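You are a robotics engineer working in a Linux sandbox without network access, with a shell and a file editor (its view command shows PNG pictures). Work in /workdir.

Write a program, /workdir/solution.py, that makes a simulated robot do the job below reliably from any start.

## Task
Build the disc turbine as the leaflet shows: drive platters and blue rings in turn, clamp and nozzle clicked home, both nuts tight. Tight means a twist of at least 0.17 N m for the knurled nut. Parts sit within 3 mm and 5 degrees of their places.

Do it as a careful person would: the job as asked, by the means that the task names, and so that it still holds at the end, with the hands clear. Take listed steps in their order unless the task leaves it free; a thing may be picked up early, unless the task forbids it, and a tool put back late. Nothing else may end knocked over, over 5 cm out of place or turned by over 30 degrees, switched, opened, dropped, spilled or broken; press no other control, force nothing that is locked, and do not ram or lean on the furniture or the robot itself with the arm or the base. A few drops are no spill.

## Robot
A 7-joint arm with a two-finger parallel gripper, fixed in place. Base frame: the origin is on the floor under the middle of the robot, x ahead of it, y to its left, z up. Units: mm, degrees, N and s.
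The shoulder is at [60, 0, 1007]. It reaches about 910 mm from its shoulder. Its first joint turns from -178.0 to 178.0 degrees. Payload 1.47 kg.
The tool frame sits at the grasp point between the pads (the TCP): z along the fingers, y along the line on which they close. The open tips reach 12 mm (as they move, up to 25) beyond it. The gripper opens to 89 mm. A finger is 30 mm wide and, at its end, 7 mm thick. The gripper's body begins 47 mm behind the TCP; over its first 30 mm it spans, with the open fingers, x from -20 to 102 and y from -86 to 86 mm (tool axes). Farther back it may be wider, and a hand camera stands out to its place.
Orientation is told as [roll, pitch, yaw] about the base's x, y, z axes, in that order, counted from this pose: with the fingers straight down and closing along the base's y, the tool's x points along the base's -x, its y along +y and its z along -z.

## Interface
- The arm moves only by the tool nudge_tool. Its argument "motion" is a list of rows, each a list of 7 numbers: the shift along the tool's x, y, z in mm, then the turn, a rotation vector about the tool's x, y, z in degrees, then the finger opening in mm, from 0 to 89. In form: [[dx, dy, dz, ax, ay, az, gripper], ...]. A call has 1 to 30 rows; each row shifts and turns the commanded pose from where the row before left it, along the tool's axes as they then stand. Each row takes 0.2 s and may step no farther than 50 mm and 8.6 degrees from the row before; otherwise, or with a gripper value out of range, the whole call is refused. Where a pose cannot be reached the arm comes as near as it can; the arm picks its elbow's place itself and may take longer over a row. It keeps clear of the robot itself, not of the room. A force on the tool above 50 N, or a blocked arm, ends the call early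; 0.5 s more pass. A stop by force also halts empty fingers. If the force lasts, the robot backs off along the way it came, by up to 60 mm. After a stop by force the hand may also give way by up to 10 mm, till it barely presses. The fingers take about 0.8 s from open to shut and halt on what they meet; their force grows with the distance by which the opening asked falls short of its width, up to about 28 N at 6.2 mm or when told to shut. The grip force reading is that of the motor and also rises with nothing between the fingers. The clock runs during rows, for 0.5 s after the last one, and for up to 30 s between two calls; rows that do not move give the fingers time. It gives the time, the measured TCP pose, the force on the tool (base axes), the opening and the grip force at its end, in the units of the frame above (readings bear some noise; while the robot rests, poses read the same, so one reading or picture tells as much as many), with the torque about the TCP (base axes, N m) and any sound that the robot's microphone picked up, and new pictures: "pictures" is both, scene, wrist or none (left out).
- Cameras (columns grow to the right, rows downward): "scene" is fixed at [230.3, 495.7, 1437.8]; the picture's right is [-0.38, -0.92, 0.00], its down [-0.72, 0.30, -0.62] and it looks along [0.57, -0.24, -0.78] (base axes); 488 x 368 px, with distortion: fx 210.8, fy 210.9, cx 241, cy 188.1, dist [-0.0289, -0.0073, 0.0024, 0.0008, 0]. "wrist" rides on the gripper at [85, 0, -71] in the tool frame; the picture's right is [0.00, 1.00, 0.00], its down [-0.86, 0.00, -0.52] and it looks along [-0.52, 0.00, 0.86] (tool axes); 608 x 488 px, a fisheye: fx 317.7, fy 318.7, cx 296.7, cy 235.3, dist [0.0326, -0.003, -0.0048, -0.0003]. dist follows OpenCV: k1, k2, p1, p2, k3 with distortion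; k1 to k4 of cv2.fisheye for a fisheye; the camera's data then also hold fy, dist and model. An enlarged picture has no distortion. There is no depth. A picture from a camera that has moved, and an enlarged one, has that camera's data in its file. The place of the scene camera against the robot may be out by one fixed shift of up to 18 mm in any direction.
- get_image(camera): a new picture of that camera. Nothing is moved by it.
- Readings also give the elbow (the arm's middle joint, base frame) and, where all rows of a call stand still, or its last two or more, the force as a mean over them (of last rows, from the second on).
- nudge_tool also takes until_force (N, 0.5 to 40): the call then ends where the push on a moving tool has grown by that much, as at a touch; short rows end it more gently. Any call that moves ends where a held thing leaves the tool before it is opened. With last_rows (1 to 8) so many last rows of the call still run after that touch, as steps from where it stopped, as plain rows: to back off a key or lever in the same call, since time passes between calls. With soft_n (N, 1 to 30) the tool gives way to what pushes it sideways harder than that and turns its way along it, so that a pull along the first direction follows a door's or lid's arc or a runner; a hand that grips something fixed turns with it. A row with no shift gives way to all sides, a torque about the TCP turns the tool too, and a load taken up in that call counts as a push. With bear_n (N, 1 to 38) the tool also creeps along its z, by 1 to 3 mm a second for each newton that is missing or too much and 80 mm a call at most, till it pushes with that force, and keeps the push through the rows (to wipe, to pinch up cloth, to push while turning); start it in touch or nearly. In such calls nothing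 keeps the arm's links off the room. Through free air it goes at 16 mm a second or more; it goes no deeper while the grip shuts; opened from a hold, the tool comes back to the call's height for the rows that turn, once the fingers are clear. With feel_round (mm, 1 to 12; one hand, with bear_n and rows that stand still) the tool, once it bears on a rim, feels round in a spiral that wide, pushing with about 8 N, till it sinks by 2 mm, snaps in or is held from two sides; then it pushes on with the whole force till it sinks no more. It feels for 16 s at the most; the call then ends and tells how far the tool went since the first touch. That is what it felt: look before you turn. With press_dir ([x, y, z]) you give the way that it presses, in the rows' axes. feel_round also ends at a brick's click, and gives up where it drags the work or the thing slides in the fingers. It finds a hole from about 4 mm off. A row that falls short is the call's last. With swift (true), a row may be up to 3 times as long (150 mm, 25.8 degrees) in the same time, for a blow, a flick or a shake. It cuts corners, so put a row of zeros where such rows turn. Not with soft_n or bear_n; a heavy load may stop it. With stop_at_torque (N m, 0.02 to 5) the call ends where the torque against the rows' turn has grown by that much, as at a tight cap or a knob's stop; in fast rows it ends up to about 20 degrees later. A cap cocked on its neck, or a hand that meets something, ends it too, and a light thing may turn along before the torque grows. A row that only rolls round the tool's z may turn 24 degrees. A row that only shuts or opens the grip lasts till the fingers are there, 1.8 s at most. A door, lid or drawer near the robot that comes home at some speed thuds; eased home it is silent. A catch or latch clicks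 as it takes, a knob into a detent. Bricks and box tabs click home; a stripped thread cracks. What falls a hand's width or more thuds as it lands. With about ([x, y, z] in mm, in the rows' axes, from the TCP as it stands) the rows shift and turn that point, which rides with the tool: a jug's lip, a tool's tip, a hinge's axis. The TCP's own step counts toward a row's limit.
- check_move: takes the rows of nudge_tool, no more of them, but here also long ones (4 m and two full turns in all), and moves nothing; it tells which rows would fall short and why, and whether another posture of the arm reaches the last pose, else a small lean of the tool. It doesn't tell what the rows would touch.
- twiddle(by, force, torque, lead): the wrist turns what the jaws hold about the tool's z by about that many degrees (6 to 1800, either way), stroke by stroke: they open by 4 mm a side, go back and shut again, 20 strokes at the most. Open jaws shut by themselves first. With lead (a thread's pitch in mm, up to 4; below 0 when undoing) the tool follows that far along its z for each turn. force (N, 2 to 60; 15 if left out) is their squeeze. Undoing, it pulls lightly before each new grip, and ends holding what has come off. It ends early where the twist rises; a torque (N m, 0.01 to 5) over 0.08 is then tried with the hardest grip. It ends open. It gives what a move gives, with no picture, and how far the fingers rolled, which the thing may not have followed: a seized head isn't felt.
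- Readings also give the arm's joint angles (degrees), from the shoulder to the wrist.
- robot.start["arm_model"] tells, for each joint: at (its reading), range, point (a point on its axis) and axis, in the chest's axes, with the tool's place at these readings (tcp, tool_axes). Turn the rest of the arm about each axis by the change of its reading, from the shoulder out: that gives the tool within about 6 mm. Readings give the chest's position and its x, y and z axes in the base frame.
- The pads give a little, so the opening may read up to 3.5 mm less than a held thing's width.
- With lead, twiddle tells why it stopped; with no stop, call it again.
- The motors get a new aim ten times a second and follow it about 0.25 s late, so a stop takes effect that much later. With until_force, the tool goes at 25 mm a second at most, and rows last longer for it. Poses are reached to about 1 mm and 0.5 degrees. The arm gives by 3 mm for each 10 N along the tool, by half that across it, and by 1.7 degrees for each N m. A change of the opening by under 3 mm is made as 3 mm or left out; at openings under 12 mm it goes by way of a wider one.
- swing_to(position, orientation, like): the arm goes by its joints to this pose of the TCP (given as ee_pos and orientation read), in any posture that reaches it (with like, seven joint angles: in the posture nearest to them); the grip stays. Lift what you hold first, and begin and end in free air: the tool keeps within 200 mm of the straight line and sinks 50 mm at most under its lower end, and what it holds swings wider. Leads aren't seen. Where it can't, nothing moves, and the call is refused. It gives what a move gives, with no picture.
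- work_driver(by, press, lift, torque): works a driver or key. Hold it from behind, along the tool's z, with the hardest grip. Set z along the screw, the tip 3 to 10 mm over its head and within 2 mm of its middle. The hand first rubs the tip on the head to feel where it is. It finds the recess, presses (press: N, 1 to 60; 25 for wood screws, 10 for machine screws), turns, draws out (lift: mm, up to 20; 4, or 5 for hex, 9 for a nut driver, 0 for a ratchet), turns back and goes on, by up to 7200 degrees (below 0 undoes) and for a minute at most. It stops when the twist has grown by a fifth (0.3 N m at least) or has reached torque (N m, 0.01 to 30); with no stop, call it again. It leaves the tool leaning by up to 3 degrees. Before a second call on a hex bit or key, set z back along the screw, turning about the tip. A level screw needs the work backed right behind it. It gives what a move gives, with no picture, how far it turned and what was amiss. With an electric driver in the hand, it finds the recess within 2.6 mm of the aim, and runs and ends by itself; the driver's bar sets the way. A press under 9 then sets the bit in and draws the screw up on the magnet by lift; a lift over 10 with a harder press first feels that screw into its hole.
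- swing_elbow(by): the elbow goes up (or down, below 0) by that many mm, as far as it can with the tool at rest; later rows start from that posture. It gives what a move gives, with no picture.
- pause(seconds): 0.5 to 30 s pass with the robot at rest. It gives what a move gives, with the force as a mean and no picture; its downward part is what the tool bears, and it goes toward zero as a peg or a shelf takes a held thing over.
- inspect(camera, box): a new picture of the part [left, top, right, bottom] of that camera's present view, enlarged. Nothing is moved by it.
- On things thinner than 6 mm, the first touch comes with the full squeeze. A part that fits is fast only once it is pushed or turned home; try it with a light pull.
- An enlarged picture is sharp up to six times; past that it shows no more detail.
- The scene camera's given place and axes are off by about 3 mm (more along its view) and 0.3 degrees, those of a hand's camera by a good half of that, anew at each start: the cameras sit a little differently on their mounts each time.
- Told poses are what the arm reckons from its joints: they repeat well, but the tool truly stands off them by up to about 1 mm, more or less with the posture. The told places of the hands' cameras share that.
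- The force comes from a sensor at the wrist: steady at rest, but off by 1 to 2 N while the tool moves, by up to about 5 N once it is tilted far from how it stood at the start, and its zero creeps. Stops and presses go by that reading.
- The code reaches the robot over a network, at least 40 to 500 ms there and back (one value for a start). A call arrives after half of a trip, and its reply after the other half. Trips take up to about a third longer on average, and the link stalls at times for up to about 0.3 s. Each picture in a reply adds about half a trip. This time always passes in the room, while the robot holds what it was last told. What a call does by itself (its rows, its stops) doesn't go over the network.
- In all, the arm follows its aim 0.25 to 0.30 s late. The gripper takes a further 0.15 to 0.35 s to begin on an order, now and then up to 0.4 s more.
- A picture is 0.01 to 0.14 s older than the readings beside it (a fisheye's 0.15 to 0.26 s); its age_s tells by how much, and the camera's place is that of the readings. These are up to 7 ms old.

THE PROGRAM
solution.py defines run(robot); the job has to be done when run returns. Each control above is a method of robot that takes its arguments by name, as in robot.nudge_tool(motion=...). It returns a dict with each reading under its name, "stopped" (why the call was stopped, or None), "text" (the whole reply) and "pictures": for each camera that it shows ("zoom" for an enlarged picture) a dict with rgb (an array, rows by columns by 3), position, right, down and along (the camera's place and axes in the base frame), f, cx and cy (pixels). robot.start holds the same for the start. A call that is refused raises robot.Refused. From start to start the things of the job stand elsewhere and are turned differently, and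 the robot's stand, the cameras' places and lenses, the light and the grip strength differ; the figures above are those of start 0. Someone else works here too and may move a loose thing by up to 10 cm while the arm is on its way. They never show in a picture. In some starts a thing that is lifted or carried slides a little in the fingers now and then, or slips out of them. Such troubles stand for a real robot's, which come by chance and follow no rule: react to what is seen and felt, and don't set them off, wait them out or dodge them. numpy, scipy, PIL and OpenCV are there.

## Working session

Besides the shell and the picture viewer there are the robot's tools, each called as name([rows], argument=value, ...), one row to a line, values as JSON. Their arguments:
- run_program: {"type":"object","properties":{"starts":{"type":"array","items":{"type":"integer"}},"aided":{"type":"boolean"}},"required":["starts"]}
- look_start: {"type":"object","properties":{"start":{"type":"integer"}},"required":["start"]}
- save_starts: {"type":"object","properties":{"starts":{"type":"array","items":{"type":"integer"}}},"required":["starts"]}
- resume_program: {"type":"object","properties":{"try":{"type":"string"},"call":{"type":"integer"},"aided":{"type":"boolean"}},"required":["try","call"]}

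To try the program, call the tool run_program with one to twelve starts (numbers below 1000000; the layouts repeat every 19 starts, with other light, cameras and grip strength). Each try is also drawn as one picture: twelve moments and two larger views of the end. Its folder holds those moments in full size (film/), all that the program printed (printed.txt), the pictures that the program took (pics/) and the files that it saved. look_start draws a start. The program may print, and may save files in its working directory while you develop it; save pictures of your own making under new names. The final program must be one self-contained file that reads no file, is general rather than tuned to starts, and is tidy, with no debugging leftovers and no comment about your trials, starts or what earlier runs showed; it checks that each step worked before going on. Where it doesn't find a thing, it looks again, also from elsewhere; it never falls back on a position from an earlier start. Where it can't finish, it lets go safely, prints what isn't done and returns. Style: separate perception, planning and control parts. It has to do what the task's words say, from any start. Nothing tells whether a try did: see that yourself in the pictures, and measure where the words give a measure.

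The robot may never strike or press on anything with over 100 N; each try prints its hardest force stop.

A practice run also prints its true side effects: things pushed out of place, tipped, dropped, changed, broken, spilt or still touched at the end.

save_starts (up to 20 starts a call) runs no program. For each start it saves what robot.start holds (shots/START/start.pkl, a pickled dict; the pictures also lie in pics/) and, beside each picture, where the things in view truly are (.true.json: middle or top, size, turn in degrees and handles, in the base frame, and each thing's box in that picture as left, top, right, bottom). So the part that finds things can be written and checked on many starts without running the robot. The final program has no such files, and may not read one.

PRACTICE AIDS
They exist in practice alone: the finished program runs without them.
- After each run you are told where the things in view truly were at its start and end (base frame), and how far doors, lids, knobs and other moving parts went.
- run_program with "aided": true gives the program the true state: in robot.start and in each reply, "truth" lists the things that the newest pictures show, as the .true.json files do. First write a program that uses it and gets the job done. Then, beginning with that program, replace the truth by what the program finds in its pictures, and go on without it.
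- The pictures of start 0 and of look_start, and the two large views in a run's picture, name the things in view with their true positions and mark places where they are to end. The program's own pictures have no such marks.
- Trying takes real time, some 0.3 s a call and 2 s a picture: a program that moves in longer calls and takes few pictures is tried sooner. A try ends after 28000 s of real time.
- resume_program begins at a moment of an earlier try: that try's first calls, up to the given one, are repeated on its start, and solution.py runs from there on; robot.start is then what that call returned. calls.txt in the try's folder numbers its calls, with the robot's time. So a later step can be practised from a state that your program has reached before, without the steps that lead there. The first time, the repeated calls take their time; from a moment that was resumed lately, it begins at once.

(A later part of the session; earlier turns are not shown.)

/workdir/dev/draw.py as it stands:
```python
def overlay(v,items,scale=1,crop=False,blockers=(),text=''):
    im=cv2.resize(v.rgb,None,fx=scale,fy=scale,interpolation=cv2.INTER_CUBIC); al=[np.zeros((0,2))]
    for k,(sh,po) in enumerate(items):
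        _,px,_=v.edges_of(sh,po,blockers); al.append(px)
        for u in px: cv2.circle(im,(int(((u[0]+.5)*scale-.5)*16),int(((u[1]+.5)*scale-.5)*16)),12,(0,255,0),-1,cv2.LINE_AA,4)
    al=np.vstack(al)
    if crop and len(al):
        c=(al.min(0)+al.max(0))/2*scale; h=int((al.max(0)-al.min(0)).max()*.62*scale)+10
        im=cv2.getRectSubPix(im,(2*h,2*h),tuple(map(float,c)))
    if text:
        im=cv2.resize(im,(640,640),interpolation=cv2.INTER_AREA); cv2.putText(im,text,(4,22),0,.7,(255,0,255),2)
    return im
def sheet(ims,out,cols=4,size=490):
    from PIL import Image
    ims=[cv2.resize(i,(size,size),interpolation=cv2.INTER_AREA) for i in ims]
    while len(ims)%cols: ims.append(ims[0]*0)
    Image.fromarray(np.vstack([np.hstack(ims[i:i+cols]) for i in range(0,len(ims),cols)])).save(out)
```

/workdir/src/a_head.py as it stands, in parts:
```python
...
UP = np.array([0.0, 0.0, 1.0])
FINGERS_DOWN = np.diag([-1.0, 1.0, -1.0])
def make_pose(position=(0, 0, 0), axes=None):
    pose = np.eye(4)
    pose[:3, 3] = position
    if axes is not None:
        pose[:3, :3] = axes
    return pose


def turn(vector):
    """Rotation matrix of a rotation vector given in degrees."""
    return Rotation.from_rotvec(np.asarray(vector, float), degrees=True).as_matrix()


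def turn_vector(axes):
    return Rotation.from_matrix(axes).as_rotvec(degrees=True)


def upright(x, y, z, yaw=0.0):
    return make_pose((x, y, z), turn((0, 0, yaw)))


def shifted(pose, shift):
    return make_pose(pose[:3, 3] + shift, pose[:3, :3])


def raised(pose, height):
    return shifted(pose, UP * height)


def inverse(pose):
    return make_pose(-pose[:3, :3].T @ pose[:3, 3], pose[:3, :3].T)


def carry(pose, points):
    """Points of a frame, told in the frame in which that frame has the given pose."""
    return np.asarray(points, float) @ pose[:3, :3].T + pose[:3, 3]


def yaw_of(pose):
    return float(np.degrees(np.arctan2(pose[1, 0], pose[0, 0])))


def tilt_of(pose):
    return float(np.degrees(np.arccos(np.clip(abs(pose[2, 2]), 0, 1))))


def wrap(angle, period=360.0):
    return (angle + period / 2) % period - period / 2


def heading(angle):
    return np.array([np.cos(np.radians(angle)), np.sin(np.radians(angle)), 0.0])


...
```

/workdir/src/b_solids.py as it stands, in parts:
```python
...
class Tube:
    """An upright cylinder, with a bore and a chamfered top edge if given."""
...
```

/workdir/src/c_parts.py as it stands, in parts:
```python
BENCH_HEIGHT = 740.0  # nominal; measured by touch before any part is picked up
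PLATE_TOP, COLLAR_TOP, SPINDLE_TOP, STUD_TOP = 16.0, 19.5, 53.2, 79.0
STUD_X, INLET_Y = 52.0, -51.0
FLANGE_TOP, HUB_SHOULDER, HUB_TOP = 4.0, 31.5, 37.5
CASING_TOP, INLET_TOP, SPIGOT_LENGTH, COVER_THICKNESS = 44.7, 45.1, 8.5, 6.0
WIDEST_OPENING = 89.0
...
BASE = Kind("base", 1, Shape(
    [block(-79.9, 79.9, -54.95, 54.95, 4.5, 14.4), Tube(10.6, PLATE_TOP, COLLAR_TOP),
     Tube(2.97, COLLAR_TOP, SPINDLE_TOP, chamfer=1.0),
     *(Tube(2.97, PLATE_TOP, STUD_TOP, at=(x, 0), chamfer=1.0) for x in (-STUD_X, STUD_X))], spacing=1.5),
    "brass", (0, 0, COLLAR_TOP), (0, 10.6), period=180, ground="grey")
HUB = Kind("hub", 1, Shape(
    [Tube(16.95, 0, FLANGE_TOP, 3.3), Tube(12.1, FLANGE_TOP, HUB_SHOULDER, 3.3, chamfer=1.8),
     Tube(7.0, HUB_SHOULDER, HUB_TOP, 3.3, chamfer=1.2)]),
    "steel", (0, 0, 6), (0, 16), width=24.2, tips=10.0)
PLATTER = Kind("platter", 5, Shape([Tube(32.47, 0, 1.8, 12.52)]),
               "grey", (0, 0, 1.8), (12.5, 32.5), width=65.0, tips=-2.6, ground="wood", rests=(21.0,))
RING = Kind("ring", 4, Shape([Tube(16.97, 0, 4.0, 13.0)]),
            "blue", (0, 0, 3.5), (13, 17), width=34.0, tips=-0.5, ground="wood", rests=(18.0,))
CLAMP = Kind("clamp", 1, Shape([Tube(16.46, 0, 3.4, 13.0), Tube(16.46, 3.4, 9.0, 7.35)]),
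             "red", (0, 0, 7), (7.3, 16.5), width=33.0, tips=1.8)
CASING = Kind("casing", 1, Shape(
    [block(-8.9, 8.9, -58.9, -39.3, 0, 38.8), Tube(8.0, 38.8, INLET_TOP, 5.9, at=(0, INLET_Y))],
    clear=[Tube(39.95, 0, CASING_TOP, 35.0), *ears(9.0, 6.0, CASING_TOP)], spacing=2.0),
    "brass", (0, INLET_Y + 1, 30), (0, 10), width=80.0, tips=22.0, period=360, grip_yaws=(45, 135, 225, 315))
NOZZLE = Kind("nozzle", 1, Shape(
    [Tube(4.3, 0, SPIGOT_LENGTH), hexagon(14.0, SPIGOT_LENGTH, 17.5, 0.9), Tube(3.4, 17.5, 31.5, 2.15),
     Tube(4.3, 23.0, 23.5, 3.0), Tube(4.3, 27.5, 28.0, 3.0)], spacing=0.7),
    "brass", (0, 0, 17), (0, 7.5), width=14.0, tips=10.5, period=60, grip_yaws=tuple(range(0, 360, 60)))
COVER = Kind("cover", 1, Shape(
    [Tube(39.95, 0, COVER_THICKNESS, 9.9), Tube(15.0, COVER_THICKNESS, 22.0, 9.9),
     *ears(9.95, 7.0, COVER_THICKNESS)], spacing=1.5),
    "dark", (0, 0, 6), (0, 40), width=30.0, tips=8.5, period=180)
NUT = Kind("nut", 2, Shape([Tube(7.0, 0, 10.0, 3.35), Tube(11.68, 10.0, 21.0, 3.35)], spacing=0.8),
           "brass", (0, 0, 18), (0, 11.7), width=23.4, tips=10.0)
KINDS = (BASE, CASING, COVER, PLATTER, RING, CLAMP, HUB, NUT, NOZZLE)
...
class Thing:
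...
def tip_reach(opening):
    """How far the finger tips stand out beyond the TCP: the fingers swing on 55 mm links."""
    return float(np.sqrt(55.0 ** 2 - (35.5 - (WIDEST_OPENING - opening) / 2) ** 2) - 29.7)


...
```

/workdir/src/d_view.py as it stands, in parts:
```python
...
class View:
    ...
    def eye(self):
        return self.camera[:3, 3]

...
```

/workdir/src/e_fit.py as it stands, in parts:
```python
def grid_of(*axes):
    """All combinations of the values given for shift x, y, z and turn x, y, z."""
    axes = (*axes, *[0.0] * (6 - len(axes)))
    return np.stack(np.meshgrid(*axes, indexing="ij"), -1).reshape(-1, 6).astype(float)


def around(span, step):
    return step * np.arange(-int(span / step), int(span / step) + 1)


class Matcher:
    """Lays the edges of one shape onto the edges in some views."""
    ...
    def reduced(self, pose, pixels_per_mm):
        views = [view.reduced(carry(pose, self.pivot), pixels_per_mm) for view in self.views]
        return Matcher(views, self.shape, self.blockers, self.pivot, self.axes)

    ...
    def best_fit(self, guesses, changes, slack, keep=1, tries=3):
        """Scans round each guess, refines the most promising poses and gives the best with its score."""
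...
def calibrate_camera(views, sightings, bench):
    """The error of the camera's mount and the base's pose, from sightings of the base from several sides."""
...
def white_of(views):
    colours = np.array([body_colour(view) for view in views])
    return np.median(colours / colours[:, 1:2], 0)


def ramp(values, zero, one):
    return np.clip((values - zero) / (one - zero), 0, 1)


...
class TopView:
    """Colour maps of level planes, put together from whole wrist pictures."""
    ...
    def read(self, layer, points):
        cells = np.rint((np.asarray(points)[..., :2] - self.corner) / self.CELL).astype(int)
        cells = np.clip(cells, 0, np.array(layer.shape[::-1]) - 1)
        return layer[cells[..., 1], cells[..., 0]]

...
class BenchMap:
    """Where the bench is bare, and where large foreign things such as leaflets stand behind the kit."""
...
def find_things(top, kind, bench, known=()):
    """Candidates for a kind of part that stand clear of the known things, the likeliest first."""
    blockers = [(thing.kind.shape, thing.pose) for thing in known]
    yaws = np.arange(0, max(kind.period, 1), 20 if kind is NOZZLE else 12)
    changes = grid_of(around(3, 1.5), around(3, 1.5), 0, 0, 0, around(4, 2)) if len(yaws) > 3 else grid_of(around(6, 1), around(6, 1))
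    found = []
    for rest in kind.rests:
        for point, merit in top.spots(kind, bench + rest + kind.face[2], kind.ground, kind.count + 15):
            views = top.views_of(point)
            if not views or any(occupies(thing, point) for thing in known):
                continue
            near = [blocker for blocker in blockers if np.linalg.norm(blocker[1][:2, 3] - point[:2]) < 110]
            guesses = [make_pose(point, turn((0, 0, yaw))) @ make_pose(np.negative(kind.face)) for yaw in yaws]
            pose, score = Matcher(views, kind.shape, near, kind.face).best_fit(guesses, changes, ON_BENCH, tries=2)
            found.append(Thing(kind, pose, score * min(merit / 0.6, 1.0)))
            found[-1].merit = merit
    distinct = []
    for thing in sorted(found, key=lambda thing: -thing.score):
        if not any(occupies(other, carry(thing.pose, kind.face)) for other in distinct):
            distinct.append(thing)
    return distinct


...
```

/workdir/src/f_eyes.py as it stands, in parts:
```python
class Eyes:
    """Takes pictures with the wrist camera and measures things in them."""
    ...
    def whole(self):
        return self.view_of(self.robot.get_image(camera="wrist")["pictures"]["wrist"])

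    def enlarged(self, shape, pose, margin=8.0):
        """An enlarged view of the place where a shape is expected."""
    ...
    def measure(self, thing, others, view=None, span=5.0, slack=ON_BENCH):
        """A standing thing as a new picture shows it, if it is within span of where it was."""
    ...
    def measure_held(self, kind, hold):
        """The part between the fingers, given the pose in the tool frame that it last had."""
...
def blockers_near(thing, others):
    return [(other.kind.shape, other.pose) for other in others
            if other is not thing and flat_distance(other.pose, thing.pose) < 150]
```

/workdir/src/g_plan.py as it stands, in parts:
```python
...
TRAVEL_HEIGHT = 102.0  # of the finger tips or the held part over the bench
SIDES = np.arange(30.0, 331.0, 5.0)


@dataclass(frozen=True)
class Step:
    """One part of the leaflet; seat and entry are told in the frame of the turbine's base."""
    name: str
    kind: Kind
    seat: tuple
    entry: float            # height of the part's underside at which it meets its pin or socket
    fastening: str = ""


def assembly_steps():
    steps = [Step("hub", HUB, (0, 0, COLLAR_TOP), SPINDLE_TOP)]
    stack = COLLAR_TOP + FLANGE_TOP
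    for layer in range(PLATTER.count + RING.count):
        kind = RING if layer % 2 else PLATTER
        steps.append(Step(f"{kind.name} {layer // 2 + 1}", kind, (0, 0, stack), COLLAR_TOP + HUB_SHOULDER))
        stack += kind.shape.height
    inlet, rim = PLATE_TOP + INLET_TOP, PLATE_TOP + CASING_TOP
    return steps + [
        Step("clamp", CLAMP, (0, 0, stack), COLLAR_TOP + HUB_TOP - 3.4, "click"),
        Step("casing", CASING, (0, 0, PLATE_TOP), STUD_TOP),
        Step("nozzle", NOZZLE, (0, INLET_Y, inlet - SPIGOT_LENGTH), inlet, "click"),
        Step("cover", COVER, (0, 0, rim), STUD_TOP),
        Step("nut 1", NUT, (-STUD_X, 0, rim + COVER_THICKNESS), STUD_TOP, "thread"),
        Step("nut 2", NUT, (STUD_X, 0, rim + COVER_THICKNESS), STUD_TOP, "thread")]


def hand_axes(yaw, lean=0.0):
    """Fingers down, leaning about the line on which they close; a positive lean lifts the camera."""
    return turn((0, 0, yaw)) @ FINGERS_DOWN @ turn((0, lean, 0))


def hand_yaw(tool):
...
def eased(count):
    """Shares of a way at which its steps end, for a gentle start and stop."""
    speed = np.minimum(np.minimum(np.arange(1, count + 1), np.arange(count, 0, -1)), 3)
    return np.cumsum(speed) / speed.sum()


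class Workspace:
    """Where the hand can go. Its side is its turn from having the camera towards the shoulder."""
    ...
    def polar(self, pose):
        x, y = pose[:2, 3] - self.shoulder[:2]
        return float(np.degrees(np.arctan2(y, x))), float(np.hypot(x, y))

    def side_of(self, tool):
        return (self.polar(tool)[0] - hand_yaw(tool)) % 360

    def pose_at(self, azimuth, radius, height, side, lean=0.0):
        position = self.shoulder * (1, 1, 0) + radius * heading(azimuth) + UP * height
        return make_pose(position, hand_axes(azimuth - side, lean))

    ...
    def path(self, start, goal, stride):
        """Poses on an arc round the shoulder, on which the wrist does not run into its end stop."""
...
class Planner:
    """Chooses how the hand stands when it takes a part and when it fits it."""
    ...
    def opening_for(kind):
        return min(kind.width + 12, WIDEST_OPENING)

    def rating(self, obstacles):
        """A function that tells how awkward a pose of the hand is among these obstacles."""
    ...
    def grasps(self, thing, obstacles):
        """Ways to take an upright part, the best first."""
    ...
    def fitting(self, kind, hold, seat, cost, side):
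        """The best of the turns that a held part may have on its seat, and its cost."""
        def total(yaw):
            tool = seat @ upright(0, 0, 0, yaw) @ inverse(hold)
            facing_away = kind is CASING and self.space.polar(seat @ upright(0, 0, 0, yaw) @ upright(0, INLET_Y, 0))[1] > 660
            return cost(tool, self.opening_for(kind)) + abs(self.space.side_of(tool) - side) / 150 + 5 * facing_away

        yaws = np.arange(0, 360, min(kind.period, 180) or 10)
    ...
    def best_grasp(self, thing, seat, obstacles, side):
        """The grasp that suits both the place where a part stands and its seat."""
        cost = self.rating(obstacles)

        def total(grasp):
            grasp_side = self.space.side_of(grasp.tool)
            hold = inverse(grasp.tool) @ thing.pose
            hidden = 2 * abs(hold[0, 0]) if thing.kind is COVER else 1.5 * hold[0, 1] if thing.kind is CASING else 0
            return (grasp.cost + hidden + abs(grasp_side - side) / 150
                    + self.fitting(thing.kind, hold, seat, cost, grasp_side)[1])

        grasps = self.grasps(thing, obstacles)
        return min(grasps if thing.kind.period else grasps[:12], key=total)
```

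```bash
cd /workdir && python3 - <<'E'
def sub(p,*pairs):
    s=open(p).read()
    for a,b in pairs:
        assert a in s,(p,a); s=s.replace(a,b)
    open(p,'w').write(s)
sub('src/c_parts.py',
 ("16.0, 19.5, 53.2, 79.0","15.3, 18.8, 52.5, 78.3"),("54.95, 4.5, 14.4","54.95, 3.8, 13.7"),
 ("Tube(32.47, 0, 1.8, 12.52)","Tube(32.47, 0, 1.55, 12.52)"),("(0, 0, 1.8), (12.5, 32.5), width=65.0, tips=-2.6","(0, 0, 1.5), (12.5, 32.5), width=65.0, tips=-4.3"),
 ("tips=-0.5","tips=-1.2"),("tips=1.8","tips=1.4"),("Tube(7.0, 0, 10.0, 3.35)","Tube(6.2, 0, 10.0, 3.35)"),("width=14.0, tips=10.5","width=14.0, tips=9.8"))
s=open('src/g_plan.py').read()
old=s[s.index('@dataclass(frozen=True)\nclass Step'):s.index('def hand_axes')]
sub('src/g_plan.py',(old,'''@dataclass(frozen=True)
class Step:
    """One part of the leaflet; its seat is told in the frame of the part that takes it."""
    name: str
    kind: Kind
    onto: Kind
    seat: tuple
    entry: float            # height of the part's underside at which it meets its pin or socket
    fastening: str = ""

    @property
    def depth(self):
        return self.entry - self.seat[2]


def assembly_steps():
    steps, stack = [Step("hub", HUB, BASE, (0, 0, COLLAR_TOP), SPINDLE_TOP)], FLANGE_TOP
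    for layer in range(PLATTER.count + RING.count):
        kind = RING if layer % 2 else PLATTER
        steps.append(Step(f"{kind.name} {layer // 2 + 1}", kind, HUB, (0, 0, stack), HUB_SHOULDER))
        stack += kind.shape.height
    rim = PLATE_TOP + CASING_TOP
    return steps + [
        Step("clamp", CLAMP, HUB, (0, 0, stack), HUB_TOP - 3.4, "click"),
        Step("casing", CASING, BASE, (0, 0, PLATE_TOP), STUD_TOP),
        Step("nozzle", NOZZLE, CASING, (0, INLET_Y, INLET_TOP - SPIGOT_LENGTH), INLET_TOP, "click"),
        Step("cover", COVER, BASE, (0, 0, rim), STUD_TOP),
        Step("nut 1", NUT, BASE, (-STUD_X, 0, rim + COVER_THICKNESS), STUD_TOP, "thread"),
        Step("nut 2", NUT, BASE, (STUD_X, 0, rim + COVER_THICKNESS), STUD_TOP, "thread")]


'''),
 ('''            facing_away = kind is CASING and self.space.polar(seat @ upright(0, 0, 0, yaw) @ upright(0, INLET_Y, 0))[1] > 660
            return cost(tool, self.opening_for(kind)) + abs(self.space.side_of(tool) - side) / 150 + 5 * facing_away
''','''            new_side, extra = self.space.side_of(tool), 0.0
            if kind is CASING:  # its inlet has to stay within easy reach
                extra = 10 * ramp(self.space.polar(tool @ hold @ upright(0, INLET_Y, 0))[1], 620, 700)
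            if kind in (CLAMP, NOZZLE):  # under a push the arm gives outwards: the pads should face that way
                extra = 6 * np.cos(np.radians(new_side)) ** 2
            return cost(tool, self.opening_for(kind)) + abs(new_side - side) / 100 + extra
'''),
 ("abs(grasp_side - side) / 150","abs(grasp_side - side) / 100"),
 ("SIDES = np.arange(30.0, 331.0, 5.0)","SIDES = np.arange(30.0, 331.0, 7.5)"),
 ('''        return min(grasps if thing.kind.period else grasps[:12], key=total)
''','''        return min(grasps[:40 if thing.kind.period else 16], key=total)

    def sweep(self, tool, obstacles, back, forth):
        """The longest run of turns about the hand's axis, within the limits, that keeps it clear."""
        cost, runs = self.rating(obstacles), [[]]
        angles = np.arange(back, forth + 1, 5.0)
        costs = [cost(tool @ upright(0, 0, 0, angle), self.opening_for(NUT)) for angle in angles]
        for angle, value in zip(angles, costs):
            if value < min(costs) + 15:
                runs[-1].append(angle)
            else:
                runs.append([])
        best = max(runs, key=lambda run: len(run) + 100 * any(abs(angle) <= 5 for angle in run))
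        return best[0], best[-1]
'''))
sub('src/e_fit.py',("            found[-1].merit = merit\n",""))
E
cat > src/h_arm.py <<'E'
# ======================================================================================
# Control
# ======================================================================================

LEVEL = np.array([1.0, 1.0, 0.0])


class Setback(Exception):
    """A step did not go as planned."""


class Arm:
    """Moves the hand and keeps its latest readings."""

    def __init__(self, robot):
        self.robot, self.reply = robot, robot.start
        self.aim, self.opening, self.sounds = self.pose, WIDEST_OPENING, ""

    @property
    def pose(self):
        axes = Rotation.from_euler("xyz", self.reply["orientation"], degrees=True).as_matrix() @ FINGERS_DOWN
        return make_pose(self.reply["ee_pos"], axes)

    @property
    def width(self):
        return float(np.clip(self.reply["width"], 0, WIDEST_OPENING))

    @property
    def force(self):
        return np.array(self.reply.get("mean force", self.reply["wrist_force"]), float)

    @property
    def twist(self):
        return float(self.reply["ft_torque"][2])

    @property
    def joints(self):
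        return self.reply["joint angles"]

    def follow(self, poses, openings=None, **options):
        """Runs through the poses; gives the reason for stopping early, if there was one."""
        openings = openings or [self.opening] * len(poses)
        for first in range(0, len(poses), 30):
            rows = []
            for pose, self.opening in zip(poses[first:first + 30], openings[first:]):
                step = inverse(self.aim) @ pose
                rows.append(np.round([*step[:3, 3], *turn_vector(step[:3, :3]), self.opening], 5).tolist())
                self.aim = pose
            self.reply = self.robot.nudge_tool(motion=rows, **options)
            self.sounds += f" {self.reply.get('heard', '')}"
            fell_short = next((str(value) for key, value in self.reply.items() if key.startswith("out of reach")), None)
            reason = self.reply["stopped"] or fell_short
            if reason or "bear_n" in options:
                self.aim = self.pose
            if reason:
                return reason
        return None

    def line_to(self, goal, stride, start=None, gentle=True):
        start = self.aim if start is None else start
        shift, rotation = goal[:3, 3] - start[:3, 3], turn_vector(goal[:3, :3] @ start[:3, :3].T)
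        count = int(max(np.linalg.norm(shift) / stride, np.linalg.norm(rotation) / 8.0)) + 1
        shares = eased(count + 2) if gentle else np.arange(1, count + 1) / count
        return [make_pose(start[:3, 3] + share * shift, turn(share * rotation) @ start[:3, :3]) for share in shares]

    def legs(self, *legs):
        """Poses along straight legs, each given as its end and its stride."""
        poses = [self.aim]
        for goal, stride in legs:
            poses += self.line_to(goal, stride, poses[-1], gentle=False)
        return poses[1:]

    def run(self, poses, rest=2):
        """Runs through free air and comes to rest."""
        stopped = self.follow(poses + poses[-1:] * rest)
        if stopped:
            raise Setback(stopped)

    def move_to(self, goal, stride=25.0, rest=2):
        self.run(self.line_to(goal, stride), rest)

    def settle_on(self, goal):
        """Comes down onto a pose exactly; gives the sideways shift of the aim that this takes."""
        shift = np.zeros(3)
        self.move_to(raised(goal, 4), 15, rest=0)
        for attempt in range(4):
            miss = (goal[:3, 3] - self.pose[:3, 3]) * LEVEL
            if attempt and np.linalg.norm(miss) < 0.45:
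                break
            shift += 0.7 * miss
            aim = shifted(goal, shift)
            self.run([raised(aim, height) for height in (3, 2, 1, 0)], rest=0)
        return shift

    def ease_off(self):
        """Takes the load off whatever the hand presses on."""
        self.follow(self.line_to(self.pose, 4.0, gentle=False))

    def grip(self, opening):
        self.follow([self.aim], [float(opening)])

    def swing_to(self, goal, joints):
        orientation = Rotation.from_matrix(goal[:3, :3] @ FINGERS_DOWN).as_euler("xyz", degrees=True)
        self.reply = self.robot.swing_to(position=goal[:3, 3].tolist(), orientation=orientation.tolist(),
                                         like=[float(angle) for angle in joints])
        self.aim = self.pose if self.reply["stopped"] else goal


E
cat > src/i_task.py <<'E'
ATTEMPTS = 6
TIGHT_TWIST = 0.24  # N m


class Builder:
    """Does the steps of the leaflet, and checks each."""

    def __init__(self, robot):
        self.arm = Arm(robot)
        self.eyes = Eyes(robot, self.arm)
        self.space = Workspace(robot.start)
        self.steps = assembly_steps()
        self.bench = BENCH_HEIGHT
        self.planner = self.base = None
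        self.loose, self.fitted = [], []  # fitted parts are told in the frame of the turbine's base
        self.held = None                  # told in the tool frame
        self.on_seat = False              # whether the present part is on its pin or in its socket

    def build(self):
        self.survey(np.arange(-60, 101, 20))
        self.calibrate()
        while self.steps:
            self.complete(self.steps[0])
            self.steps.pop(0)

    def complete(self, step):
        print("==", step.name)
        self.on_seat, self.arm.sounds = False, ""
        for attempt in range(ATTEMPTS):
            try:
                if not self.on_seat:
                    if not self.held:
                        self.take(step)
                    self.insert(step, feel=attempt > 0)
                if not self.held or (step.fastening and tilt_of(self.held.pose) > 2.5):
                    self.regrip(step)
                if step.fastening == "click":
                    self.press_home()
                if step.fastening == "thread":
                    self.screw_down()
                self.release()
                self.check(step)
                return
            except Setback as setback:
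                print(f"{step.name}: {setback}")
                self.retreat()
        raise Setback(f"{step.name} could not be fitted")

    # ---- moving about ----

    def over(self, tool):
        """The pose at travel height over a pose of the hand."""
        return make_pose((*tool[:2, 3], self.bench + TRAVEL_HEIGHT + 38), tool[:3, :3])

    def travel(self, goal):
        self.arm.run(self.space.path(self.arm.aim, goal, 30 if self.held else 45))

    def retreat(self):
        """Gets the hand back to travel height after a setback."""
        if self.held and (self.on_seat or abs(self.arm.width - self.held.kind.width) > 4):
            self.release()
        self.arm.move_to(self.over(self.arm.aim), 12)

    # ---- what stands where ----

    def things(self):
        return [self.base, *self.loose, *(Thing(thing.kind, self.base.pose @ thing.pose) for thing in self.fitted)]

    def seat_of(self, step):
        frame = next((thing.pose for thing in self.fitted if thing.kind is step.onto), np.eye(4))
        return self.base.pose @ upright(*frame[:3, 3], yaw_of(frame)) @ make_pose(step.seat)

    def survey(self, azimuths):
        azimuths = sorted(azimuths, reverse=bool(self.space.polar(self.arm.pose)[0] > np.mean(azimuths)))
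        lookouts = [self.space.pose_at(azimuth, 490, self.bench + 210, 90, 10) for azimuth in azimuths]
        self.arm.opening, views = WIDEST_OPENING, []
        if not self.base:
            self.arm.swing_to(raised(lookouts[0], 30), [azimuths[0], 0, 0, 110, 0, 70, -90])
        for lookout in lookouts:
            self.travel(lookout)
            views.append(self.eyes.whole())
        top = TopView(views, white_of(views))
        self.base, self.loose = self.base or find_things(top, BASE, self.bench)[0], []
        for kind in KINDS:
            wanted = sum(step.kind is kind for step in self.steps)
            if wanted:
                self.loose += [thing for thing in find_things(top, kind, self.bench, self.things())[:wanted] if thing.score > 0.18]
        self.planner = Planner(self.space, BenchMap(top, self.bench, self.things(), self.space.shoulder))
        azimuth = self.space.polar(self.base.pose)[0]
        home = self.space.pose_at(azimuth, 490, self.bench + 240, 90)
        self.travel(home)
        self.arm.swing_to(home, [azimuth, 0, 0, 110, 0, 70, -90])

    def calibrate(self):
        views, sightings = [], []
        for side in (45, 115, 245, 315):
            azimuth, radius = self.space.polar(self.base.pose)
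            self.travel(self.over(self.space.pose_at(azimuth, radius - 20, 0, side)))
            views.append(self.eyes.enlarged(BASE.shape, self.base.pose))
            sightings.append(self.eyes.measure(self.base, [], views[-1], 9.0, (5, 5, 5, 0.02, 0.02, 10)).pose)
        told = [view.camera for view in views]
        _, self.base.pose = calibrate_camera(views, sightings, self.bench)
        spot = min((self.base.pose @ upright(0, y, 0) for y in (-37, 37)), key=lambda pose: self.space.polar(pose)[1])
        touch = self.space.pose_at(*self.space.polar(spot), self.bench + PLATE_TOP + tip_reach(14), 300)
        self.arm.opening = 14.0
        self.travel(self.over(touch))
        self.arm.move_to(raised(touch, 8))
        if not self.arm.follow(self.arm.legs((raised(touch, -8), 1.0)), until_force=3.0):
            raise Setback("the base was not felt")
        self.bench = self.arm.pose[2, 3] - tip_reach(14) - PLATE_TOP
        self.arm.move_to(self.over(touch), rest=0)
        for view, camera in zip(views, told):
            view.camera = camera
        self.eyes.mount_error, self.base.pose = calibrate_camera(views, sightings, self.bench)

    # ---- taking a part ----

    def choose(self, kind):
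        if not any(thing.kind is kind for thing in self.loose):
            azimuth = self.space.polar(self.base.pose)[0]
            self.survey(azimuth + around(45, 15))
        found = [thing for thing in self.loose if thing.kind is kind]
        if not found:
            raise LookupError(f"no {kind.name} was found")
        return min(found, key=lambda thing: self.space.polar(thing.pose)[1])

    def take(self, step):
        kind = step.kind
        thing = self.choose(kind)
        self.loose.remove(thing)
        others = self.things()
        grasp = self.planner.best_grasp(thing, self.seat_of(step), others, self.space.side_of(self.arm.aim))
        hold = inverse(grasp.tool) @ thing.pose
        self.arm.opening = grasp.opening
        self.travel(self.over(grasp.tool))
        thing = self.sight(thing, others, 9.0)
        self.arm.move_to(raised(thing.pose @ inverse(hold), kind.shape.height - kind.tips + 10))
        thing = self.sight(thing, others, 3.0)
        self.close_on(thing, thing.pose @ inverse(hold))
        lifted = raised(self.arm.aim, 9)
        self.arm.run(self.arm.legs((lifted, 3.1)) + self.arm.line_to(self.over(lifted), 20, lifted), rest=0)

    def sight(self, thing, others, span):
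        seen = self.eyes.measure(thing, others, span=span)
        if seen.score < 0.25:
            self.loose = [other for other in self.loose if other.kind is not thing.kind]
            raise Setback("it is no longer where it was seen")
        turned = wrap(yaw_of(seen.pose) - yaw_of(thing.pose), thing.kind.period) if thing.kind.period else 0
        return Thing(thing.kind, upright(*seen.pose[:3, 3], yaw_of(thing.pose) + turned), seen.score)

    def close_on(self, thing, tool):
        above = raised(tool, self.arm.aim[2, 3] - tool[2, 3] - 4)
        if self.arm.follow([above, *self.arm.line_to(tool, 5.0, above)], until_force=6.0):
            raise Setback("the fingers met something")
        self.arm.grip(0)
        hold = inverse(self.arm.pose) @ thing.pose
        hold[1, 3] = 0
        self.held = Thing(thing.kind, hold)
        if abs(self.arm.width - thing.kind.width) > 4:
            raise Setback("the fingers did not close on it")

    def release(self):
        if self.held:
            self.arm.grip(self.planner.opening_for(self.held.kind))
        self.held = None
        self.arm.move_to(self.over(self.arm.aim), 25)

    # ---- fitting it ----

    def insert(self, step, feel):
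        kind = step.kind
        yaw, _ = self.planner.fitting(kind, self.held.pose, self.seat_of(step), self.planner.rating(self.things()),
                                      self.space.side_of(self.arm.aim))
        spin = upright(0, 0, 0, yaw)
        self.travel(self.over(self.seat_of(step) @ spin @ inverse(self.held.pose)))
        held = self.eyes.measure_held(kind, self.held.pose)
        self.held.pose = inverse(self.arm.pose) @ held.pose
        self.base = self.eyes.measure(self.base, [*self.things(), held], span=3.0)
        if held.score < 0.25 or self.base.score < 0.3:
            raise LookupError("bad fit")
        tool = self.seat_of(step) @ spin @ inverse(self.held.pose)
        tool = shifted(tool, self.arm.settle_on(raised(tool, step.depth + 1.5)))
        legs = [(raised(tool, step.depth - 4), 1.0), (raised(tool, 4), 3.0)] if step.depth > 13 else []
        if not self.arm.follow(self.arm.legs(*legs, (raised(tool, -8), 1.0)), until_force=7.0):
            self.arm.ease_off()
        if feel and self.arm.pose[2, 3] - tool[2, 3] > step.depth - 2.5:
            self.arm.follow([self.arm.aim] * 3, bear_n=8.0, feel_round=2.5)
            self.arm.ease_off()
        print("   short by", np.round(self.arm.pose[:3, 3] - tool[:3, 3], 2))
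        if self.arm.pose[2, 3] - tool[2, 3] > step.depth - (1.0 if kind is CLAMP else 2.5):
            raise Setback("it did not go in")
        self.on_seat = True

    def sight_on_seat(self, step):
        """The part of this step as it sits on its pin or in its socket."""
        seat, kind = self.seat_of(step), step.kind
        view = self.eyes.enlarged(kind.shape, seat, 8 + step.depth / 4).reduced(seat[:3, 3], 6.0)
        yaws = {0: [0], 60: around(30, 10), 180: [0], 360: [0, 180]}[kind.period]
        matcher = Matcher([view], kind.shape, blockers_near(Thing(kind, seat), self.things()))
        guesses = [seat @ upright(0, 0, height, yaw) for yaw in yaws for height in np.arange(0, step.depth + 4, 7)]
        pose, score = matcher.best_fit(guesses, grid_of(around(1, 1), around(1, 1), around(3, 1)), (1, 1, 3, 2, 2, 3))
        if score < 0.3:
            self.on_seat = False
            raise Setback("it is not on its seat")
        return Thing(kind, pose, score)

    def regrip(self, step):
        """Takes a part that is on its seat with upright fingers, and bears on it."""
        self.release()
        thing = self.sight_on_seat(step)
        middle = carry(thing.pose, (0, 0, step.kind.tips + 4))
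        thing.pose = upright(*middle[:2], thing.pose[2, 3], yaw_of(thing.pose))
        grasp = self.planner.grasps(thing, self.things())[0]
        self.arm.opening = grasp.opening
        self.travel(self.over(grasp.tool))
        shift = self.arm.settle_on(raised(grasp.tool, step.kind.shape.height - step.kind.tips + 5))
        self.close_on(thing, shifted(grasp.tool, shift))
        to_go = thing.pose[2, 3] - self.seat_of(step)[2, 3] + 8
        if not self.arm.follow(self.arm.legs((raised(self.arm.aim, -to_go), 1.0)), until_force=5.0):
            self.arm.ease_off()

    def press_home(self):
        """Pushes in stages, steering against the arm's sideways give so that the push stays straight."""
        start = self.arm.pose
        inwards = -heading(self.space.polar(start)[0])
        for _ in range(12):
            if "snap" in self.arm.sounds or self.arm.force[2] > 33 or start[2, 3] - self.arm.pose[2, 3] > 8:
                break
            steer = (0.7 * (start[:3, 3] - self.arm.pose[:3, 3]) + 0.3 * self.arm.force) * LEVEL
            aim = shifted(self.arm.aim, steer + 1.0 * inwards - 2.5 * UP)
            self.arm.run(self.arm.legs((aim, 2.0)), rest=0)
        self.arm.ease_off()
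        if "snap" not in self.arm.sounds:
            raise Setback("no click was heard")

    def screw_down(self):
        """Runs the nut down with a light grip, stroke by stroke, and tightens it with a firm one."""
        start, axis = self.arm.aim, make_pose(carry(self.held.pose, (0, 0, 15)))
        back, forth = self.planner.sweep(start, self.things(), -140 - self.arm.joints[6], 140 - self.arm.joints[6])
        light, wide, sunk, angle = self.arm.width - 1.6, NUT.width + 7, 0.0, 0.0

        def rolled(first, last, stride, lead=0.0):
            angles = np.linspace(first, last, int(abs(last - first) / stride) + 2)[1:]
            return [start @ axis @ upright(0, 0, sunk + lead * (a - first) / 360, a) @ inverse(axis) for a in angles]

        def take_again(opening):
            poses = rolled(angle, back, 23.5)
            self.arm.follow([self.arm.aim, *poses, poses[-1], poses[-1]], [wide] * (len(poses) + 2) + [opening])

        idle = self.arm.twist
        while sunk < 9:
            take_again(light)
            stopped = self.arm.follow(rolled(back, forth, 23.5), stop_at_torque=0.07)
            angle = (back + forth) / 2 + wrap(yaw_of(inverse(start) @ self.arm.pose) - (back + forth) / 2)
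            if stopped:
                break
            sunk += (forth - back) / 360
        for _ in range(3):
            take_again(0.0)
            self.arm.follow(rolled(back, min(back + 58, forth), 2.0), stop_at_torque=TIGHT_TWIST)
            angle = (back + forth) / 2 + wrap(yaw_of(inverse(start) @ self.arm.pose) - (back + forth) / 2)
            if self.arm.reply["stopped"]:
                return
        raise Setback("it did not come tight")

    def check(self, step):
        thing = self.sight_on_seat(step)
        error = thing.pose[:3, 3] - self.seat_of(step)[:3, 3]
        print("   error", error, round(tilt_of(thing.pose), 1))
        if np.linalg.norm(error) > 2.0 or tilt_of(thing.pose) > 4.5:
            raise Setback("it does not sit right")
        self.fitted.append(Thing(step.kind, inverse(self.base.pose) @ thing.pose))


def run(robot):
    Builder(robot).build()
E
```

```text
(no output)
```

```bash
cd /workdir && ls && ls src dev runs && wc -l src/*.py && cat dev/mk.sh dev/log.sh
```

```text
dev
pics
runs
shots
solution.py
src
start0
tab.py
dev:
base.py
col.py
dims.py
draw.py
e1.py
e2.py
e3.py
geo.py
lib.py
log.sh
mk.sh
mont.py
t2.py
t3.py
tcal.py
tleaf.py
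tsurvey.py
wrap.py

runs:
002_start1
003_start0
004_start0
005_start0
006_start0
007_start0
007_start1
007_start15
007_start17
007_start6
007_start8
008_start0

src:
a_head.py
b_solids.py
c_parts.py
d_view.py
e_fit.py
f_eyes.py
g_plan.py
h_arm.py
i_task.py
   83 src/a_head.py
  165 src/b_solids.py
   86 src/c_parts.py
  127 src/d_view.py
  279 src/e_fit.py
   51 src/f_eyes.py
  210 src/g_plan.py
  108 src/h_arm.py
  276 src/i_task.py
 1385 total
#!/bin/bash
# mk.sh dev [extra files] | final
cd /workdir
if [ "$1" = final ]; then cat src/[a-y]_*.py > solution.py; else shift; cat src/[a-y]_*.py dev/draw.py "$@" dev/wrap.py > solution.py; fi
python3 -c "import solution" && wc -l solution.py; rm -rf __pycache__
#!/bin/bash
sed -e 's/mean force: \[[^]]*\]//; s/; the commanded pose now lies on the row.s line, as far along as the tool got//; s/the force on the tool changed by as much as was asked/FORCE/; s/nudge_tool//; s/ T=\[[^]]*\]//' -e "s/'motion': //; s/'until_force'/uf/; s/, /,/g; s/ g=[0-9.]*//; s/  */ /g" $1/printed.txt | grep -v 'inspect$\|get_image$'
```

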